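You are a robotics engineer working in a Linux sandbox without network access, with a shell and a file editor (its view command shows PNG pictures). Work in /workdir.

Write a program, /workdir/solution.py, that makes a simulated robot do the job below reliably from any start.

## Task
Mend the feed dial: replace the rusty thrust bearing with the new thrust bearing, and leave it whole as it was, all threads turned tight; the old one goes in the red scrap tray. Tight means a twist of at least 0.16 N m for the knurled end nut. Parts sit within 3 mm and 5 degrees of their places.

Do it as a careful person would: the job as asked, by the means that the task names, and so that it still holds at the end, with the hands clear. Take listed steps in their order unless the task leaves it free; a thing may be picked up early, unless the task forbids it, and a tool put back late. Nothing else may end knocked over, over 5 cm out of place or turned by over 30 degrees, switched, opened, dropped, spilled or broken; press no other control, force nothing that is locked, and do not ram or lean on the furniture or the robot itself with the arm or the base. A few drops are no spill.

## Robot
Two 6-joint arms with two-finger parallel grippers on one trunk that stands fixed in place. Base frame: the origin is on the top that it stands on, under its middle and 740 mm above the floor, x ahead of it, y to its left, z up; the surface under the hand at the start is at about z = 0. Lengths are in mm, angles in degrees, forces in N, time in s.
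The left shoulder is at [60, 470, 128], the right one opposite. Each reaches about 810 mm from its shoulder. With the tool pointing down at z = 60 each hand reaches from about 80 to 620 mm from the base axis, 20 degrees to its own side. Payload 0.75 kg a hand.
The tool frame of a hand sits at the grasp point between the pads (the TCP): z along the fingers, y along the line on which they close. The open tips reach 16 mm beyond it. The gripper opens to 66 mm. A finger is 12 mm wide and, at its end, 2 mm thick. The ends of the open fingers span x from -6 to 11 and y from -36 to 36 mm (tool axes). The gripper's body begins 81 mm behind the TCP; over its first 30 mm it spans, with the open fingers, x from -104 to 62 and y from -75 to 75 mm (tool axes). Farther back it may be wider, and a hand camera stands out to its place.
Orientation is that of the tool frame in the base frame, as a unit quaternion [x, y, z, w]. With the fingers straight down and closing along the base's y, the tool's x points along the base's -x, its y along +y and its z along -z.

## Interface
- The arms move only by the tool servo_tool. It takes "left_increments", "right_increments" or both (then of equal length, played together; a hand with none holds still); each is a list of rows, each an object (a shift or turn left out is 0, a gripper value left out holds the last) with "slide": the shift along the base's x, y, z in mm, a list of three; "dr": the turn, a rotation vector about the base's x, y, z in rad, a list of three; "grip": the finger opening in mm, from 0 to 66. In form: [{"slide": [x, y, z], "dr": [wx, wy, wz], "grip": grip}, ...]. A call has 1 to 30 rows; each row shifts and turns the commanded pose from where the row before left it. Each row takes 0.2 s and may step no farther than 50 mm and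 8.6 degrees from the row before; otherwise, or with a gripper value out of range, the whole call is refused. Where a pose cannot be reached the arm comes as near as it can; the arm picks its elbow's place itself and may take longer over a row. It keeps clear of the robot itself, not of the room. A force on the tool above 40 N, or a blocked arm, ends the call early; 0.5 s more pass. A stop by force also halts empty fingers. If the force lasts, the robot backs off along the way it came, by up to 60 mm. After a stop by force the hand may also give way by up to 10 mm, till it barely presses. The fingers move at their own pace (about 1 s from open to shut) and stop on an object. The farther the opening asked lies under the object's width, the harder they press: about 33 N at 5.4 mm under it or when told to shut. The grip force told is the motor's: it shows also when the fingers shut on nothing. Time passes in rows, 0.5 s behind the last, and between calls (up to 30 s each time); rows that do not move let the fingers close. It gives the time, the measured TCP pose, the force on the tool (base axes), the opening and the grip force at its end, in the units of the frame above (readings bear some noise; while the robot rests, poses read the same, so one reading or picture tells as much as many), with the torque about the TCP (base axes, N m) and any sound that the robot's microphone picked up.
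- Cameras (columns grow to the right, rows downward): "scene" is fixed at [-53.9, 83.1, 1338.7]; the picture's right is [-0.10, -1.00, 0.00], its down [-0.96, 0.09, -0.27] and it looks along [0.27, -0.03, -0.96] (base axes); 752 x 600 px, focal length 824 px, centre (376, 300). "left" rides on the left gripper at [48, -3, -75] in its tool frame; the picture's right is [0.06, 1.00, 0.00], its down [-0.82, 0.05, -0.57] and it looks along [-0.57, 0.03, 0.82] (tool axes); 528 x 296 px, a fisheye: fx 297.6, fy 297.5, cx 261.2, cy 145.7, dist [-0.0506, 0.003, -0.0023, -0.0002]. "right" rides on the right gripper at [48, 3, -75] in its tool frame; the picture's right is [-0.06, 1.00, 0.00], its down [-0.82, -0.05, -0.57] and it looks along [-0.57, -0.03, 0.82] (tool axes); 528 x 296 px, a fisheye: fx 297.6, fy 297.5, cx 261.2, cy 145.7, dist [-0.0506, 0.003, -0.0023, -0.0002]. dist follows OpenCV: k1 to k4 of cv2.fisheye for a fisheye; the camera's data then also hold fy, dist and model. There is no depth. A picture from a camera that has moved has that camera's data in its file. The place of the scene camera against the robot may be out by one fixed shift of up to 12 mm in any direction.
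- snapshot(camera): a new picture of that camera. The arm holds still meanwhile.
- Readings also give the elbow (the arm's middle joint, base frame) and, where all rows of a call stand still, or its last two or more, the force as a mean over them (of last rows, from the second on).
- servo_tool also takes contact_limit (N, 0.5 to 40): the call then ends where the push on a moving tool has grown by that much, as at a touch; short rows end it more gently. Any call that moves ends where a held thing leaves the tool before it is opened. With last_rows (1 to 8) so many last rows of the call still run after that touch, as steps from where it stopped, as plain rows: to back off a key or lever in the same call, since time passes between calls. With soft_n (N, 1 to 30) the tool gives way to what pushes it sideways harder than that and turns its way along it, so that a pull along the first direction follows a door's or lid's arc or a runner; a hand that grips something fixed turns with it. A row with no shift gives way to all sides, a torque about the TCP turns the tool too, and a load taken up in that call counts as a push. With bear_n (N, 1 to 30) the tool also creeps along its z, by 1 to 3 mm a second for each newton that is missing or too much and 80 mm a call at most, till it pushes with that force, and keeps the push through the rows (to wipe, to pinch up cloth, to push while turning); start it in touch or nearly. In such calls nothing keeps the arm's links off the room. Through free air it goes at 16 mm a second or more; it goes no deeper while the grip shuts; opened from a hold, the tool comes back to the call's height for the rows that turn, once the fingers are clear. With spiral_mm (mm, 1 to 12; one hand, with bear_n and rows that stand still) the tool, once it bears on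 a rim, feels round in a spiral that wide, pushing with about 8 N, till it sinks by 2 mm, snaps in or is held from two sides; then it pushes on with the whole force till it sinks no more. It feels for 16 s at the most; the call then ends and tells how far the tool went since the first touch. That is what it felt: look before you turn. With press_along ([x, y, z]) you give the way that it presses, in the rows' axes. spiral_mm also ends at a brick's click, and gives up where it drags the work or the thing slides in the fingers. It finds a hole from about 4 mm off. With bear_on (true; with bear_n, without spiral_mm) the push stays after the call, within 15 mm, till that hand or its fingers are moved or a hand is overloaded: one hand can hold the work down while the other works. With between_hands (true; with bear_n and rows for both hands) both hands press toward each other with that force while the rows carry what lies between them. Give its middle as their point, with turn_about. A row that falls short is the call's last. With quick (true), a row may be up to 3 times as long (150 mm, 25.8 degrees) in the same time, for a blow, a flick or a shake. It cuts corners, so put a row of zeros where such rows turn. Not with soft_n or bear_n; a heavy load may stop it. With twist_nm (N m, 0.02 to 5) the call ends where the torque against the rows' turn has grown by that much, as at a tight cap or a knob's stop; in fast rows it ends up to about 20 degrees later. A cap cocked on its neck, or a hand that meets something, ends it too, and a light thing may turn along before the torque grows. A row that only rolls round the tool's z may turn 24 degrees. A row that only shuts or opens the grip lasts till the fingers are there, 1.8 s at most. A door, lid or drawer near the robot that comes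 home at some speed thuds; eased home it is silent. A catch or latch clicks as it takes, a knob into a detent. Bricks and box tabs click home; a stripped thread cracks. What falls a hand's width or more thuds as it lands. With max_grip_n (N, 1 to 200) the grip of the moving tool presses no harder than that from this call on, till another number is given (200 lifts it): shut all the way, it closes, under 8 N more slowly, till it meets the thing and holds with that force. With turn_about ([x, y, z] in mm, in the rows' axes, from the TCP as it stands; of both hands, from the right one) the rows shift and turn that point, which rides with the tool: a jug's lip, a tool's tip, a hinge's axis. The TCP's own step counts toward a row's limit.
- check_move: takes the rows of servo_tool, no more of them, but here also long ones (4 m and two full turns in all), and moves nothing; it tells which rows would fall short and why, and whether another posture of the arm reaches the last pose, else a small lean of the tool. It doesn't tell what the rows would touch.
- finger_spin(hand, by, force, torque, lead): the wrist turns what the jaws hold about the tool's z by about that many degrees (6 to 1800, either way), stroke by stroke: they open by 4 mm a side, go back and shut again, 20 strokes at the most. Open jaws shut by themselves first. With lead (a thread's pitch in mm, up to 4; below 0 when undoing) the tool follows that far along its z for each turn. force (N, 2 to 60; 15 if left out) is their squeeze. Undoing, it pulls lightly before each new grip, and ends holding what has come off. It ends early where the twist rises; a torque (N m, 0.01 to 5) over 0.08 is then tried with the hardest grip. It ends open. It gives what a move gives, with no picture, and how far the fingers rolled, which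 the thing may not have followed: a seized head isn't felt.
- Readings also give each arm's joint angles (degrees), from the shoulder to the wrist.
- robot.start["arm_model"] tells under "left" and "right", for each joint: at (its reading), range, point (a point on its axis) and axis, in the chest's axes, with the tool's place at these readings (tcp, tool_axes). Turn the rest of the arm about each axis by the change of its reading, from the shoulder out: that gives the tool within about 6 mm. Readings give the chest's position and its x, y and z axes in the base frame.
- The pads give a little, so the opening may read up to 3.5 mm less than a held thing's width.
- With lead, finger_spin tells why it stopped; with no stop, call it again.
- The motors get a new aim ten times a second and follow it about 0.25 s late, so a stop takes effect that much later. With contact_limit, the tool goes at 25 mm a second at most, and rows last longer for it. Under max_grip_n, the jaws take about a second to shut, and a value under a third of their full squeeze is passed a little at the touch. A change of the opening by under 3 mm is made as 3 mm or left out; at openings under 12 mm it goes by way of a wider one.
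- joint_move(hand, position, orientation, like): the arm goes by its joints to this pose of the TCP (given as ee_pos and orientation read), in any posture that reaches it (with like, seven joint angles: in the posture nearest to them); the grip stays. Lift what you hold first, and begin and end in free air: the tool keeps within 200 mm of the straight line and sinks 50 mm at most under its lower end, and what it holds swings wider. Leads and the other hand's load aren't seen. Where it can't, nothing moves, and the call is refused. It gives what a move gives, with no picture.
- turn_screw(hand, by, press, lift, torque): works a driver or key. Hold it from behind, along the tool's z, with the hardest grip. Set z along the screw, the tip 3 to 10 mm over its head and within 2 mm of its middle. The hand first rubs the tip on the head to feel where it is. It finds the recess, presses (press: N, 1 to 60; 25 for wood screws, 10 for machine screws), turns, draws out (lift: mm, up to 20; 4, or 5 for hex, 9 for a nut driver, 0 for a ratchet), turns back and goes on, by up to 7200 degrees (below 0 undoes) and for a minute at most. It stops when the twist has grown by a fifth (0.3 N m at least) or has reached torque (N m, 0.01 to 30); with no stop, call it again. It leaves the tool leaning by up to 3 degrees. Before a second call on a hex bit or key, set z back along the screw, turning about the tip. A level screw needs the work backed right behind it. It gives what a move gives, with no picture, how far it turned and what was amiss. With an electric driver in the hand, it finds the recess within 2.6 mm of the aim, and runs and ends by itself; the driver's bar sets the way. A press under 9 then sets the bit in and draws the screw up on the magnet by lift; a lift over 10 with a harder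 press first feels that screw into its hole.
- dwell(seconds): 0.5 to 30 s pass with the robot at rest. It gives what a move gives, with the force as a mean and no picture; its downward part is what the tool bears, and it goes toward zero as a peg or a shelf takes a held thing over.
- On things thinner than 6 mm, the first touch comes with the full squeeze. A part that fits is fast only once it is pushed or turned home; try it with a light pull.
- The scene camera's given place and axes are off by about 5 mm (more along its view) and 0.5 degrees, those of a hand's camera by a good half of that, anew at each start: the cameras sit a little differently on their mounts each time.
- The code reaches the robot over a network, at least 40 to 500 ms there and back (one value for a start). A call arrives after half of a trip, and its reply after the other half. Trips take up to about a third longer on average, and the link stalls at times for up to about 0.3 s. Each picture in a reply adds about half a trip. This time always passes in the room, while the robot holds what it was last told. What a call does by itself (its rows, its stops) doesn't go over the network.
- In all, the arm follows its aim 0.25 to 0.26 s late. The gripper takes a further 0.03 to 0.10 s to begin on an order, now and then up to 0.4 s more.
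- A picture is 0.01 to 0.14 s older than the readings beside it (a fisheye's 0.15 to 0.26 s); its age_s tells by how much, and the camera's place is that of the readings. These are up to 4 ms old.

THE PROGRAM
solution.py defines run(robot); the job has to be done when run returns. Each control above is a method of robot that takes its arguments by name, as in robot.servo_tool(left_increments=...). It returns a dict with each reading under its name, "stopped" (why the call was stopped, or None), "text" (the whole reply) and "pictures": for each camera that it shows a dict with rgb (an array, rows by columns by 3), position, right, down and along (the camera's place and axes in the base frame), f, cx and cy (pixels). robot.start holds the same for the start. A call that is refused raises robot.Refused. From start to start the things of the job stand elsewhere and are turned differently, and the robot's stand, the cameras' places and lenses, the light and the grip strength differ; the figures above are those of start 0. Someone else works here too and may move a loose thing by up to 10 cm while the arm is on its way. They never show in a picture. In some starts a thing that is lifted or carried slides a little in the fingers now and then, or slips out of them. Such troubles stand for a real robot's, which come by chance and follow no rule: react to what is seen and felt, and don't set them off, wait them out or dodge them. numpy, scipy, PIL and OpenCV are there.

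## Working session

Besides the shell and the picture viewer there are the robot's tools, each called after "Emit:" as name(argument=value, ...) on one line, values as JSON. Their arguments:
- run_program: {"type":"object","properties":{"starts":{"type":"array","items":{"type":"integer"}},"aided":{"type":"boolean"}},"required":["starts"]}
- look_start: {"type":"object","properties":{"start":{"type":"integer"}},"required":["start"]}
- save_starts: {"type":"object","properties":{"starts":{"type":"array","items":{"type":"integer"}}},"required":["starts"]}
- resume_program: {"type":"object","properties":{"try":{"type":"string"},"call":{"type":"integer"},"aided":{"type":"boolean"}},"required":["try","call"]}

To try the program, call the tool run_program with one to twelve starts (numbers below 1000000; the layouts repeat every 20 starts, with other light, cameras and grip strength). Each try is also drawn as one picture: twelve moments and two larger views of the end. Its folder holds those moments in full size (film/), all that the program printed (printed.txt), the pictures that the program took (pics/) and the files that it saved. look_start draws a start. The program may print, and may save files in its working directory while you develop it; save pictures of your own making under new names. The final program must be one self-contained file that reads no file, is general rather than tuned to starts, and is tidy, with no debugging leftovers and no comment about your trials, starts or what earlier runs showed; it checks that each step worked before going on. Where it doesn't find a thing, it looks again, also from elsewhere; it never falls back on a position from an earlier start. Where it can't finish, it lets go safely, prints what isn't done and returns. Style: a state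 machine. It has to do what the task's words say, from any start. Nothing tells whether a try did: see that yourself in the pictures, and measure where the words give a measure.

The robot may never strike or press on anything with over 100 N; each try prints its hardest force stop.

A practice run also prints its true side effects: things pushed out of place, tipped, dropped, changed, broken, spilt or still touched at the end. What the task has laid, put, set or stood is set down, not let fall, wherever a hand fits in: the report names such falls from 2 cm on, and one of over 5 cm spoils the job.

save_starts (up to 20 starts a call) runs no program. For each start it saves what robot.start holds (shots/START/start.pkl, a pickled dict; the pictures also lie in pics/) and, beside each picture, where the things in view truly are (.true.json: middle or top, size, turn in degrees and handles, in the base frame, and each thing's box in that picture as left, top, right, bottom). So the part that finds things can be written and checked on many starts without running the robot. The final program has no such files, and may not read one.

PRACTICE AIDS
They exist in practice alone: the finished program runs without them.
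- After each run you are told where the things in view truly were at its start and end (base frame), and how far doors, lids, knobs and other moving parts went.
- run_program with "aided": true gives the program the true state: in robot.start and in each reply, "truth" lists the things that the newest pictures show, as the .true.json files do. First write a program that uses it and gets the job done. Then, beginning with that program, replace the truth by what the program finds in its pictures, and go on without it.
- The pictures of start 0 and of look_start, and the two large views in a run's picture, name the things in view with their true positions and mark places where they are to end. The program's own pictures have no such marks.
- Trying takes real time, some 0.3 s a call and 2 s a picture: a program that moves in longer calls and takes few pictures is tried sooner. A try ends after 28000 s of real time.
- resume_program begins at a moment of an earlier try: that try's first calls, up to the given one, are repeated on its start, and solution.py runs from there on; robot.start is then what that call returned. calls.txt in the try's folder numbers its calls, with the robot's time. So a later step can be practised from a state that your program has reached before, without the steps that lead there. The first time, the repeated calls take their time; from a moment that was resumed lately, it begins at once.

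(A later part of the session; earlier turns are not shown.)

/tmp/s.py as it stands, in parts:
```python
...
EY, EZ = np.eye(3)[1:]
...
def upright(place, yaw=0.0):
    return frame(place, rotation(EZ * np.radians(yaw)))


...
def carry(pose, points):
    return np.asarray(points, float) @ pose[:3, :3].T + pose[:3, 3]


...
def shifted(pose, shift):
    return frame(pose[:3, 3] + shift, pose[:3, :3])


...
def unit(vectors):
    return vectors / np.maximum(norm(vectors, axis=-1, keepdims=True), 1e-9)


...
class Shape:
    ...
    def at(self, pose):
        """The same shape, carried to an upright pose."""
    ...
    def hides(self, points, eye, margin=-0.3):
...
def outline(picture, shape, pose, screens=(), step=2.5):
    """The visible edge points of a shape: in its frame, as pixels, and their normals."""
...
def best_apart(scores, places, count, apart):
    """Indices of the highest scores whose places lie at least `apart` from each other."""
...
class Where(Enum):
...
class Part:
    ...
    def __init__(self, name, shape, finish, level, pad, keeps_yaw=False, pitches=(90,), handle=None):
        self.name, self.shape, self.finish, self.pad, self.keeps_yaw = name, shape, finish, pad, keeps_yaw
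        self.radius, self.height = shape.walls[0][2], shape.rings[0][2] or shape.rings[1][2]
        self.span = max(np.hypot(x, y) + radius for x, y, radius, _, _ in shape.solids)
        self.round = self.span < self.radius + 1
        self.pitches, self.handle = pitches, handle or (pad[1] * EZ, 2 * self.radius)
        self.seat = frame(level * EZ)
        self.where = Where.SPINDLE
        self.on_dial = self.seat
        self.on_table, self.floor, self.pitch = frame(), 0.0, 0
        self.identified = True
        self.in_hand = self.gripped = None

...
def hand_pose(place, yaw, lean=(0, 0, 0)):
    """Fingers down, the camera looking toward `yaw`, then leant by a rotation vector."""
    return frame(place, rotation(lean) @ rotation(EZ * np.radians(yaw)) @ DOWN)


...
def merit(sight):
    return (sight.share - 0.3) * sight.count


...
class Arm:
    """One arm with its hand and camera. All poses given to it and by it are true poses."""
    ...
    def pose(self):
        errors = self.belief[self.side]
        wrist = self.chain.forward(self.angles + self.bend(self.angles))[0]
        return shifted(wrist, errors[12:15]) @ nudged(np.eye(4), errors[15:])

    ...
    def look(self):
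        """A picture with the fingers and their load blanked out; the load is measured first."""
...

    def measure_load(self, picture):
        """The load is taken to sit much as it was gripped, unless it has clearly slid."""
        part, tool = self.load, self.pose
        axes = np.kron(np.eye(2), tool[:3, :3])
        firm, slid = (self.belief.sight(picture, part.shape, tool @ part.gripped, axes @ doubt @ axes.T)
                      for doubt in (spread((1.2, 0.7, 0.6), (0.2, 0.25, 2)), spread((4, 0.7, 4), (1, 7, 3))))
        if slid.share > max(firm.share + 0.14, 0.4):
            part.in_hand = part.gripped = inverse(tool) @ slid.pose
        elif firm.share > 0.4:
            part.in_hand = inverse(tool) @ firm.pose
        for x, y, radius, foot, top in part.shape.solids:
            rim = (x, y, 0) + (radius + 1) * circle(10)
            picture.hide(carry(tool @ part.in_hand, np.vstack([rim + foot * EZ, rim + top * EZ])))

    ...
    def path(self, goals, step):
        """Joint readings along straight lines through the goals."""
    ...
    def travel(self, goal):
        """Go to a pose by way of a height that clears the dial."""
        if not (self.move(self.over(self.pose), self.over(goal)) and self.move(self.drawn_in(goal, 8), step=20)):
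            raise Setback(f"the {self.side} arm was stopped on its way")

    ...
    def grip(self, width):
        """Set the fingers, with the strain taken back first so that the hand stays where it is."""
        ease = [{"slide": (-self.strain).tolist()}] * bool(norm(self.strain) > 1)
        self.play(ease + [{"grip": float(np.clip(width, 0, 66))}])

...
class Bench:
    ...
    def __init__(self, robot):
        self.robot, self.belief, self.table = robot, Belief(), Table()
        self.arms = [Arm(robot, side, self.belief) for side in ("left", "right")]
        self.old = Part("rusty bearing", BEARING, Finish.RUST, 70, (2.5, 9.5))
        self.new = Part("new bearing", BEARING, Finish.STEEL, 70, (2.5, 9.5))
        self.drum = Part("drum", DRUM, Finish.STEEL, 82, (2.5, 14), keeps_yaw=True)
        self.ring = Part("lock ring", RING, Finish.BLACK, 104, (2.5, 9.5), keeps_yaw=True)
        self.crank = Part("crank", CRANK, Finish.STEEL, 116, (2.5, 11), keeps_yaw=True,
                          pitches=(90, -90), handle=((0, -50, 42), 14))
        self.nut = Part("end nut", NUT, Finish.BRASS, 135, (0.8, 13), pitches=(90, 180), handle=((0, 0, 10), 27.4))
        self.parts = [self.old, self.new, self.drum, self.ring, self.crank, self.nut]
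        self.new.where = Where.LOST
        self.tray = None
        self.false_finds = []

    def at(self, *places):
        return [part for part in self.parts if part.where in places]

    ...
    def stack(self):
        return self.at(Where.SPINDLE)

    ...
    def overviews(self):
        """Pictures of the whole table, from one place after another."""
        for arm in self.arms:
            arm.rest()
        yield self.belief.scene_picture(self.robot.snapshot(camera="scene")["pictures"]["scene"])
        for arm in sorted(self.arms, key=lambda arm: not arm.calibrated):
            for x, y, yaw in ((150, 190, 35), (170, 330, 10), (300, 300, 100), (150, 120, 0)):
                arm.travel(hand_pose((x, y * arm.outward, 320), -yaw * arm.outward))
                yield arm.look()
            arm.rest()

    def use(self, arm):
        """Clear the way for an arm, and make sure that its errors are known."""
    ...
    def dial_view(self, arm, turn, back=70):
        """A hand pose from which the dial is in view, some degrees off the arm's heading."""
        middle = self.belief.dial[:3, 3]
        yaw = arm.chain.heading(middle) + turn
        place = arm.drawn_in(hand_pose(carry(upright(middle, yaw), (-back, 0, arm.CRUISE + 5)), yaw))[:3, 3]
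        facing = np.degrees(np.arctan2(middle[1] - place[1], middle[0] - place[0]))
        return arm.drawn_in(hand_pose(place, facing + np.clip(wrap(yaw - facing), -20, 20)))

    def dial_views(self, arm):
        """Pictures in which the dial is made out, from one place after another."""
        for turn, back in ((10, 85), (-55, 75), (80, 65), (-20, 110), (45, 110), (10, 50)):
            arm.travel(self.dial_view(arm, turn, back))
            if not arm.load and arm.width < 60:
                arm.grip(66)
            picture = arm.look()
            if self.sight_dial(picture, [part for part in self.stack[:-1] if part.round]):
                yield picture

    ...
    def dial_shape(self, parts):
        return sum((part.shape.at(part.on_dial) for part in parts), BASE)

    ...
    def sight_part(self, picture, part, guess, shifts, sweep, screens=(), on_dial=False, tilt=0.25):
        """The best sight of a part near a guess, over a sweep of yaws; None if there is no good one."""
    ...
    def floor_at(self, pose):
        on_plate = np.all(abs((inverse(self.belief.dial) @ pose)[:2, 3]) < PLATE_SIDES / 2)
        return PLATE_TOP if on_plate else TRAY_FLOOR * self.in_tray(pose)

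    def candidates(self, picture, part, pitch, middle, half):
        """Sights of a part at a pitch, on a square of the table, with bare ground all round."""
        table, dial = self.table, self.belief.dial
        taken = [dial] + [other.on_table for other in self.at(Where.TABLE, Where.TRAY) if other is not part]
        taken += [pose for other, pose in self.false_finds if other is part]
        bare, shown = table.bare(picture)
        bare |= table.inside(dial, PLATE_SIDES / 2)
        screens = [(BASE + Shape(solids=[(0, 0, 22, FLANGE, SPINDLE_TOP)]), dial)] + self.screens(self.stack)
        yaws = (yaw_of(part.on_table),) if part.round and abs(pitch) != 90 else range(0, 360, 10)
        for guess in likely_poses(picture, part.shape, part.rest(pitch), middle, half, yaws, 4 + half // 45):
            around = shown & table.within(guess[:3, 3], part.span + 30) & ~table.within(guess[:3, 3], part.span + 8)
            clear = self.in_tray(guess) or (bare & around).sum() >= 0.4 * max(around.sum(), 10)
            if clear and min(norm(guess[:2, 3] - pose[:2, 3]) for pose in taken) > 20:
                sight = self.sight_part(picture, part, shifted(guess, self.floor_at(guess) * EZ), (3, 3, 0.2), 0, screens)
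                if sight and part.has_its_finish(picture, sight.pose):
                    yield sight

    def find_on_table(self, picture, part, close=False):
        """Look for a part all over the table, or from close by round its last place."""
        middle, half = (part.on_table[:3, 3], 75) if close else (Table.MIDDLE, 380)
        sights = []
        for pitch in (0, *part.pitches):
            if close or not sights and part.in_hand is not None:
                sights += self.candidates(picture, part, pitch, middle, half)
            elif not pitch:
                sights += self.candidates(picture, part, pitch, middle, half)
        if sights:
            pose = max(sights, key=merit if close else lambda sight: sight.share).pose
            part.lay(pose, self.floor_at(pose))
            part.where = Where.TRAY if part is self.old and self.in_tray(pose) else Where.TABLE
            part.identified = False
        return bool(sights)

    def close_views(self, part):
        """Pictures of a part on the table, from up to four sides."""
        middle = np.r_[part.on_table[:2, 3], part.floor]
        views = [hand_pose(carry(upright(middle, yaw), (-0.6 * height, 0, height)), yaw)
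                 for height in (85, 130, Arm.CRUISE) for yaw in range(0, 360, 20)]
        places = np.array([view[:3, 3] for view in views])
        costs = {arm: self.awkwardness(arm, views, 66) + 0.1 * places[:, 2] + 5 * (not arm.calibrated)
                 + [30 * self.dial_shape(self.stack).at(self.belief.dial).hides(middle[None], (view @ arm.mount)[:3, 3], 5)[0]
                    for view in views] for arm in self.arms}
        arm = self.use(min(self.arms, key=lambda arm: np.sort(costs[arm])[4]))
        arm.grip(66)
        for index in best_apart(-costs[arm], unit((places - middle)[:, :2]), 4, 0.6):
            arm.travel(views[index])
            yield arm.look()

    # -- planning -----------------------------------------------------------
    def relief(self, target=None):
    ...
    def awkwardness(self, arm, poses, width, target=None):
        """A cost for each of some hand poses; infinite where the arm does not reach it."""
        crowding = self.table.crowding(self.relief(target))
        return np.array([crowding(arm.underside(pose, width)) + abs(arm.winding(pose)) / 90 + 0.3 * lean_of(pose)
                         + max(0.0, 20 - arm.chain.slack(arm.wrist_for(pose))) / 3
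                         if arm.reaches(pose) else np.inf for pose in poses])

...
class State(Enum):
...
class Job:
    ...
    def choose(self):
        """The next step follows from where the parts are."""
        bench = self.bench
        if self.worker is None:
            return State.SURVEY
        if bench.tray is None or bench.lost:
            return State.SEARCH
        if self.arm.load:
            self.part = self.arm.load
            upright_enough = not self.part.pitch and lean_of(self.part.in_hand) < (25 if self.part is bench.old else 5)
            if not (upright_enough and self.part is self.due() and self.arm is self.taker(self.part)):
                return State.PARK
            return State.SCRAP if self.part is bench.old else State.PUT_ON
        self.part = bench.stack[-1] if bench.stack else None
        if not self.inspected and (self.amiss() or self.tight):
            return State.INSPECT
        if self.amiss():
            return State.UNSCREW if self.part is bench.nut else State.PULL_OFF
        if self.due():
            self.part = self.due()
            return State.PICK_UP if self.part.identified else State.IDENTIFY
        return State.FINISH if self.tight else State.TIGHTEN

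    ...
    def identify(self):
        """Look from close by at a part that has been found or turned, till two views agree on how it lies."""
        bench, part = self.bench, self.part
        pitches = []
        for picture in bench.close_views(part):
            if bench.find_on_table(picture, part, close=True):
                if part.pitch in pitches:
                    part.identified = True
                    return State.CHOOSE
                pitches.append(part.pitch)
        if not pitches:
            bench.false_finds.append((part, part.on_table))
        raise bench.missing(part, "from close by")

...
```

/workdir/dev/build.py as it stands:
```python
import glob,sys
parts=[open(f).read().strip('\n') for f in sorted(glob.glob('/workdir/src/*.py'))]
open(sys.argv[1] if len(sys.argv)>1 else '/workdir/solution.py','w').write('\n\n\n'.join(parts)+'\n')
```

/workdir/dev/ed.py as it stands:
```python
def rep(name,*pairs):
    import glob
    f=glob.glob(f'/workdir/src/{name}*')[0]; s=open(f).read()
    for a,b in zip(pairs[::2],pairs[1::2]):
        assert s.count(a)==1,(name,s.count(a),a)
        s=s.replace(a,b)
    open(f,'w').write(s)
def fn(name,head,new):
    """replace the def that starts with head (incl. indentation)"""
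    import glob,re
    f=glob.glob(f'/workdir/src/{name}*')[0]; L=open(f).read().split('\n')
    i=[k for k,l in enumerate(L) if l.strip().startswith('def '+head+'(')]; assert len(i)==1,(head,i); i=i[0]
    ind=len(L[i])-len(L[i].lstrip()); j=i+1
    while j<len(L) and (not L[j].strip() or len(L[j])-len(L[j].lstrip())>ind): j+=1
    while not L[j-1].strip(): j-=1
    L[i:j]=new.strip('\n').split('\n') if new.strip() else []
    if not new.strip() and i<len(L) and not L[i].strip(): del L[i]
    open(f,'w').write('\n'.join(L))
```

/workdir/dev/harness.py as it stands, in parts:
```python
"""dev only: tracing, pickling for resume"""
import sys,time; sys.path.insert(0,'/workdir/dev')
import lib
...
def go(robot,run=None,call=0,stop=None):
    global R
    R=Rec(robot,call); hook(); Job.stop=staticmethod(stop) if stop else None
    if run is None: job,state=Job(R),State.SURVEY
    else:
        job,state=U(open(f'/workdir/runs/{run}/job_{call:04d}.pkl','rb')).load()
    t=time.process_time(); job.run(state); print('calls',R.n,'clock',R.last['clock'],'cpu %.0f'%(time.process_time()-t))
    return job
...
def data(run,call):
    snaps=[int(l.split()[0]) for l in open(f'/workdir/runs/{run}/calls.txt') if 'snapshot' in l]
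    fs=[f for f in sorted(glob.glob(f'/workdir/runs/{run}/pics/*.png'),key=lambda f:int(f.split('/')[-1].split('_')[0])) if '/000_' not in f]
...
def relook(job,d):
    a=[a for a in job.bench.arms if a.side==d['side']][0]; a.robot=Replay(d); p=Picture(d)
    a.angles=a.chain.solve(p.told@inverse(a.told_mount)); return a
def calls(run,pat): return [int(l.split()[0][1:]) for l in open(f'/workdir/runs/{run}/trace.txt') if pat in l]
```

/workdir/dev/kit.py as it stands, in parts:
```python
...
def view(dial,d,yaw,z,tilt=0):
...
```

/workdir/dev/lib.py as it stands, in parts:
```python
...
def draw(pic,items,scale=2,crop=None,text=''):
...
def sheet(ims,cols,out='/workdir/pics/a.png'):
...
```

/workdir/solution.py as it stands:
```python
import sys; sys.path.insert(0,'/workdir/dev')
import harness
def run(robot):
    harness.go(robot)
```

```bash
cd /workdir && cat > /tmp/e.py <<'E'
import sys; sys.path.insert(0,'/workdir/dev')
from ed import *
rep('75','''            if close or not sights and part.in_hand is not None:
                sights += self.candidates(picture, part, pitch, middle, half)
            elif not pitch:
                sights += self.candidates(picture, part, pitch, middle, half)
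''','''            if close or not pitch or not sights and part.in_hand is not None:
                sights += self.candidates(picture, part, pitch, middle, half)
''','''        self.false_finds = []
''','','''        taken += [pose for other, pose in self.false_finds if other is part]
''','''        taken += part.false_finds
''','''                sight = self.sight_part(picture, part, shifted(guess, self.floor_at(guess) * EZ), (3, 3, 0.2), 0, screens)
''','''                guess = shifted(guess, self.floor_at(guess) * EZ)
                sight = self.sight_part(picture, part, guess, (3, 3, 0.2), 0, screens)
''')
fn('75','close_views','''
    def close_views(self, part):
        """Pictures of a part on the table, from up to four sides."""
        middle, dial = np.r_[part.on_table[:2, 3], part.floor], self.dial_shape(self.stack).at(self.belief.dial)
        views = [hand_pose(carry(upright(middle, yaw), (-0.6 * height, 0, height)), yaw)
                 for height in (85, 130, Arm.CRUISE) for yaw in range(0, 360, 20)]
        places = np.array([view[:3, 3] for view in views])
        costs = {}
        for arm in self.arms:
            hidden = np.array([dial.hides(middle[None], (view @ arm.mount)[:3, 3], 8)[0] for view in views])
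            costs[arm] = self.awkwardness(arm, views, 66) + 0.1 * places[:, 2] + 30 * hidden + 5 * (not arm.calibrated)
        arm = self.use(min(self.arms, key=lambda arm: np.sort(costs[arm])[4]))
        for index in best_apart(-costs[arm], unit((places - middle)[:, :2]), 4, 0.6):
            arm.travel(views[index])
            yield arm.look()
''')
rep('40','''        self.identified = True
''','''        self.identified, self.false_finds = True, []
''')
rep('80','''                    part.identified = True
''','''                    part.identified, part.false_finds = True, []
''','bench.false_finds.append((part, part.on_table))','part.false_finds.append(part.on_table)',
'''            return State.PICK_UP if self.part.identified else State.IDENTIFY
''','''            return State.PICK_UP
''','''        self.part = bench.stack[-1] if bench.stack else None
''','''        for self.part in bench.at(Where.TABLE, Where.TRAY):
            if not self.part.identified:
                return State.IDENTIFY
        self.part = bench.stack[-1] if bench.stack else None
''')
rep('75','''            arm.travel(self.dial_view(arm, turn, back))
            if not arm.load and arm.width < 60:
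                arm.grip(66)
            picture = arm.look()
''','''            picture = arm.look_from(self.dial_view(arm, turn, back))
''','''            arm.travel(views[index])
            yield arm.look()
''','''            yield arm.look_from(views[index])
''','''                arm.travel(hand_pose((x, y * arm.outward, 320), -yaw * arm.outward))
                yield arm.look()
''','''                yield arm.look_from(hand_pose((x, y * arm.outward, 320), -yaw * arm.outward))
''')
rep('60','''    def measure_load(''','''    def look_from(self, pose):
        """Go to a pose and look, with empty fingers open wide."""
        self.travel(pose)
        if not self.load and self.width < 60:
            self.grip(66)
        return self.look()

    def measure_load(''')
E
python /tmp/e.py && python dev/build.py /tmp/s.py && python dev/names.py /tmp/s.py
cat >> dev/harness.py <<'E'
def upgrade(job):
    """old pickles -> present classes"""
    b=job.bench; r=R
    class Fake: pass
    import lib
    A=lib.Arm; lib.Arm=lambda *a:None
    fresh=Bench(None); lib.Arm=A
    for p,q in zip(b.parts,fresh.parts):
        keep={k:v for k,v in vars(p).items() if k in ('seat','where','on_dial','on_table','in_hand','gripped','floor','pitch','identified','false_finds')}
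        p.__dict__.clear(); p.__dict__.update(vars(q)); p.__dict__.update(keep)
    for a in b.arms: a.__dict__.setdefault('mount_share',1.0)
    job.__dict__.setdefault('inspected',True)
    return job
_load=load
def load(run,call=None): return upgrade(_load(run,call))
E
sed -i "s|job,state=U(open(f'/workdir/runs/{run}/job_{call:04d}.pkl','rb')).load()|job,state=U(open(f'/workdir/runs/{run}/job_{call:04d}.pkl','rb')).load(); upgrade(job)|" dev/harness.py
cat > dev/t44.py <<'E'
import sys; sys.path.insert(0,'/workdir/dev')
from harness import *
import time
ims=[]
for run,c0,cs,name in (('022_start106',518,(522,),'nut'),('021_start114',510,(516,519),'nut'),('022_start107',511,(515,),'nut'),('022_start107',466,(470,),'crank'),('022_start107',422,(426,),'ring'),('022_start107',373,(377,),'drum'),('022_start107',321,(325,),'new')):
  for c in cs:
    job=load(run,c0); b=job.bench; part=getattr(b,name)
    snaps=[int(l.split()[0]) for l in open(f'/workdir/runs/{run}/calls.txt') if 'snapshot' in l]; c=min(s for s in snaps if s>=c)
    d=data(run,c); a=relook(job,d); a.width=part.opening if c0!=510 else 10; p=a.look()
    items=[]
    for pitch in (0,*part.pitches):
        t=time.time(); ss=list(b.candidates(p,part,pitch,part.on_table[:3,3],75))
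        print(run,c,name,pitch,'%.1fs'%(time.time()-t),[(s.pose[:3,3].round(0).tolist(),round(s.share,2),s.count,round(merit(s))) for s in ss])
        if ss: s=max(ss,key=merit); items.append((outline(p,part.shape,s.pose)[1],{0:(255,0,0),90:(0,255,0),-90:(0,255,0),180:(0,0,255)}[pitch]))
    if items:
        m=items[0][0].mean(0); ims.append(draw(p,items,3,(*m,130,110),f'{run} {c}'))
sheet(ims,4)
E
python dev/t44.py
```

```text
undefined set()
unused {'pull_off', 'score', 'search', 'give_up', 'inspect', 'survey', 'identify', 'pick_up', 'choose', 'put_on', 'on_level', 'tighten', 'unscrew', 'scrap'}
unknown attrs {'T'}
long [] 1816 lines
022_start106 522 nut 0 0.8s [([239.0, -216.0, -0.0], 0.77, 173, 81), ([240.0, -216.0, -0.0], 0.77, 173, 81)]
022_start106 522 nut 90 1.1s []
022_start106 522 nut 180 0.5s [([240.0, -215.0, 18.0], 0.84, 272, 147), ([240.0, -216.0, 18.0], 0.79, 273, 133)]
021_start114 516 nut 0 0.3s [([303.0, -236.0, -0.0], 0.8, 75, 37), ([303.0, -233.0, 0.0], 0.78, 75, 36), ([303.0, -239.0, -0.0], 0.8, 75, 37)]
021_start114 516 nut 90 0.8s [([300.0, -223.0, 14.0], 0.53, 96, 22), ([305.0, -248.0, 14.0], 0.5, 89, 18), ([297.0, -221.0, 14.0], 0.53, 96, 22)]
021_start114 516 nut 180 0.4s [([303.0, -238.0, 18.0], 0.83, 103, 55), ([303.0, -235.0, 18.0], 0.8, 103, 52), ([304.0, -241.0, 18.0], 0.82, 103, 53)]
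021_start114 519 nut 0 0.3s []
021_start114 519 nut 90 0.8s []
021_start114 519 nut 180 0.3s []
022_start107 515 nut 0 0.9s [([266.0, -204.0, -0.0], 0.78, 188, 91), ([267.0, -203.0, 0.0], 0.78, 189, 91)]
022_start107 515 nut 90 1.0s []
022_start107 515 nut 180 0.5s [([264.0, -204.0, 18.0], 0.56, 304, 79)]
022_start107 470 crank 0 0.7s [([377.0, -257.0, -0.0], 0.69, 273, 107)]
022_start107 470 crank 90 1.6s [([359.0, -284.0, 15.0], 0.59, 171, 50)]
022_start107 470 crank -90 1.7s [([363.0, -281.0, 15.0], 0.53, 255, 59)]
022_start107 426 ring 0 0.3s [([199.0, -206.0, -0.0], 0.76, 257, 119), ([201.0, -206.0, 0.0], 0.77, 259, 121)]
022_start107 426 ring 90 0.9s []
022_start107 377 drum 0 0.4s [([90.0, -169.0, -0.0], 0.84, 325, 176), ([91.0, -169.0, -0.0], 0.85, 325, 178)]
022_start107 377 drum 90 1.5s []
022_start107 327 new 0 0.3s [([179.0, -139.0, -0.0], 0.85, 226, 123), ([180.0, -136.0, -0.0], 0.84, 226, 122)]
022_start107 327 new 90 1.1s []
```

```bash
cd /workdir; ls; wc -l src/*; cat dev/stub.sh; cat dev/harness.py
```

```text
dev
pics
runs
shots
solution.py
src
start0
   15 src/00_head.py
   86 src/10_math.py
  291 src/20_picture.py
   71 src/30_shapes.py
  108 src/40_parts.py
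   88 src/50_chain.py
   71 src/55_belief.py
  281 src/60_arm.py
   78 src/70_table.py
  285 src/75_bench.py
  440 src/80_job.py
 1814 total
#!/bin/bash
# stub.sh [RUN CALL]
cat > /workdir/solution.py <<E
import sys; sys.path.insert(0,'/workdir/dev')
import harness
def run(robot):
    harness.go(robot${1:+,'$1',$2}${3:+,$3})
E
"""dev only: tracing, pickling for resume"""
import sys,time; sys.path.insert(0,'/workdir/dev')
import lib
from lib import *
D=lambda g:np.r_[g[:3],np.degrees(g[3:])]
def notes(r): return [t for t in r['text'].split('\n') if t.strip() and not t.startswith(('left_','right_','chest','clock')) and 'allow a turn' not in t and 'stops so far' not in t]
class Rec:
    def __init__(s,robot,n=0): s.r=robot; s.start=robot.start; s.Refused=robot.Refused; s.n=n; s.last=robot.start; s.truth=robot.start.get('truth',[]); s.out=open('trace.txt','w')
    def __getattr__(s,n):
        f=getattr(s.r,n)
        def g(**k):
            r=f(**k); s.n+=1; s.last={**s.last,**r}
            if n=='snapshot': s.truth=r.get('truth',[])
            elif notes(r) or r['stopped']: T('   note',r['stopped'],[x[:160] for x in notes(r)])
            return r
        return g
R=None
def T(*a): print(f'#{R.n}',*a,file=R.out,flush=True)
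class P(pickle.Pickler):
    def persistent_id(s,o): return 'robot' if isinstance(o,Rec) else None
class U(pickle.Unpickler):
    def persistent_load(s,p): return R
def near(a):
    L=R.last; return ''
def tr(name):
    key={'rusty bearing':'rusty','new bearing':'new thr','drum':'drum','lock ring':'lock ring','crank':'crank','end nut':'end nut'}[name]
    for t in R.truth:
        if key in t['name'] and 'centre' in t: return (t['centre'],t['yaw'],t['tilt'])
def wrapm(cls,name,after):
    f=getattr(cls,name)
    def g(self,*a,**k):
        r=f(self,*a,**k); after(self,r,*a,**k); return r
    setattr(cls,name,g)
def hook():
    SH={id(v):k for k,v in vars(lib).items() if isinstance(v,Shape)}
    def learn(b,r,s): T('   learn share %.2f n %d'%(s.share,s.count),'innov',D(s.doubt@s.weight))
    wrapm(Belief,'learn',learn)
    wrapm(Belief,'loosen',lambda b,r,side:T('   loosen',side,sys._getframe(2).f_code.co_name))
    def sight(b,s,pic,shape,guess,*a,**k):
        if s.share<.55 and sys._getframe(2).f_code.co_name!='<genexpr>' and pic.dist is not None and 'find_' not in sys._getframe(2).f_code.co_qualname+sys._getframe(3).f_code.co_qualname and 'sight_part' not in sys._getframe(2).f_code.co_qualname: T('   POOR',SH.get(id(shape),'whole'),'%.2f n %d'%(s.share,s.count),D(s.doubt@s.weight))
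    wrapm(Belief,'sight',sight)
    def ml(a,r,p):
        q=a.pose@a.load.in_hand; T('   load',a.load.name,'in hand',a.load.in_hand[:3,3],'tilt',np.degrees(a.load.in_hand[:2,2]),'at',q[:3,3],'yaw %.1f'%yaw_of(q),'true',tr(a.load.name))
    wrapm(Arm,'measure_load',ml)
    def play(a,r,rows,**k):
        s=np.sum([x.get('slide',[0,0,0]) for x in rows],0); d=np.degrees(np.sum([x.get('dr',[0,0,0]) for x in rows],0)); L=R.last
        T(' ',a.side[0],sys._getframe(2).f_code.co_name,sys._getframe(3).f_code.co_name,len(rows),s.round(1),'rz %.0f'%d[2],'->',a.pose[:3,3].round(1),'yaw %.0f lean %.1f'%(a.yaw,lean_of(a.pose)),'F',L[a.side+'_force'],'tw %.2f w %.1f'%(-L[a.side+'_wrist_torque'][2],a.width),k or '')
    wrapm(Arm,'play',play)
    wrapm(Bench,'sight_on_dial',lambda b,r,p,part,*a,**k:T('   on dial',part.name,r,'z %.1f yaw %.1f'%(part.on_dial[2,3],yaw_of(part.on_dial)),tr(part.name)))
    wrapm(Bench,'sight_on_table',lambda b,r,p,part,*a:T('   on table',part.name,r,part.on_table[:3,3],'%.1f'%yaw_of(part.on_table),tr(part.name)))
    wrapm(Bench,'find_on_table',lambda b,r,p,part,*a:T('   find',part.name,part.where.name,part.on_table[:3,3] if part.where is not Where.LOST else '',tr(part.name)))
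    wrapm(Bench,'sight_tray',lambda b,r,p:T('   tray',r,b.tray[:2,3] if r else '',[t.get('top') for t in R.truth if 'tray' in t['name']]))
    wrapm(Bench,'sight_part',lambda b,r,p,part,*a,**k:r is None and 'find_' not in sys._getframe(2).f_code.co_name and T('   POOR',part.name))
    wrapm(Bench,'calibrate',lambda b,r,a:T('   calibrated',a.side,'dial',b.belief['dial'],tr('end nut')))
    enter=Job.enter
    def e(job,state):
        if state is not State.CHOOSE:
            T('====',state.name,job.part and job.part.name,'t',R.last['clock'])
            with open(f'job_{R.n:04d}.pkl','wb') as f: P(f).dump((job,state))
            if job.stop and job.stop(job,state): return State.DONE
        try: return enter(job,state)
        except Exception as x: T('!!!!',repr(x)); raise
    Job.enter=e; Job.stop=None
for c in list(vars(lib).values()):
    if isinstance(c,type) and c.__module__=='builtins' and c.__name__ in vars(lib): c.__module__='lib'
def go(robot,run=None,call=0,stop=None):
    global R
    R=Rec(robot,call); hook(); Job.stop=staticmethod(stop) if stop else None
    if run is None: job,state=Job(R),State.SURVEY
    else:
        job,state=U(open(f'/workdir/runs/{run}/job_{call:04d}.pkl','rb')).load(); upgrade(job)
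    t=time.process_time(); job.run(state); print('calls',R.n,'clock',R.last['clock'],'cpu %.0f'%(time.process_time()-t))
    return job
def load(run,call=None):
    fs=sorted(glob.glob(f'/workdir/runs/{run}/job_*.pkl')); f=[x for x in fs if call is None or int(x[-8:-4])<=call][-1]
    return U(open(f,'rb')).load()[0]
def data(run,call):
    snaps=[int(l.split()[0]) for l in open(f'/workdir/runs/{run}/calls.txt') if 'snapshot' in l]
    fs=[f for f in sorted(glob.glob(f'/workdir/runs/{run}/pics/*.png'),key=lambda f:int(f.split('/')[-1].split('_')[0])) if '/000_' not in f]
    f=fs[snaps.index(call)+len(fs)-len(snaps)]; d=json.load(open(f[:-3]+'json')); d['rgb']=cv2.imread(f)[...,::-1].copy(); d['side']=f.split('_')[-1][:-4]; return d
class Replay:
    def __init__(s,d): s.d=d
    def snapshot(s,camera): return {'pictures':{camera:s.d}}
def relook(job,d):
    a=[a for a in job.bench.arms if a.side==d['side']][0]; a.robot=Replay(d); p=Picture(d)
    a.angles=a.chain.solve(p.told@inverse(a.told_mount)); return a
def calls(run,pat): return [int(l.split()[0][1:]) for l in open(f'/workdir/runs/{run}/trace.txt') if pat in l]
def upgrade(job):
    """old pickles -> present classes"""
    b=job.bench; r=R
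    class Fake: pass
    import lib
    A=lib.Arm; lib.Arm=lambda *a:None
    fresh=Bench(None); lib.Arm=A
    for p,q in zip(b.parts,fresh.parts):
        keep={k:v for k,v in vars(p).items() if k in ('seat','where','on_dial','on_table','in_hand','gripped','floor','pitch','identified','false_finds')}
        p.__dict__.clear(); p.__dict__.update(vars(q)); p.__dict__.update(keep)
    for a in b.arms: a.__dict__.setdefault('mount_share',1.0)
    job.__dict__.setdefault('inspected',True)
    return job
_load=load
def load(run,call=None): return upgrade(_load(run,call))
```

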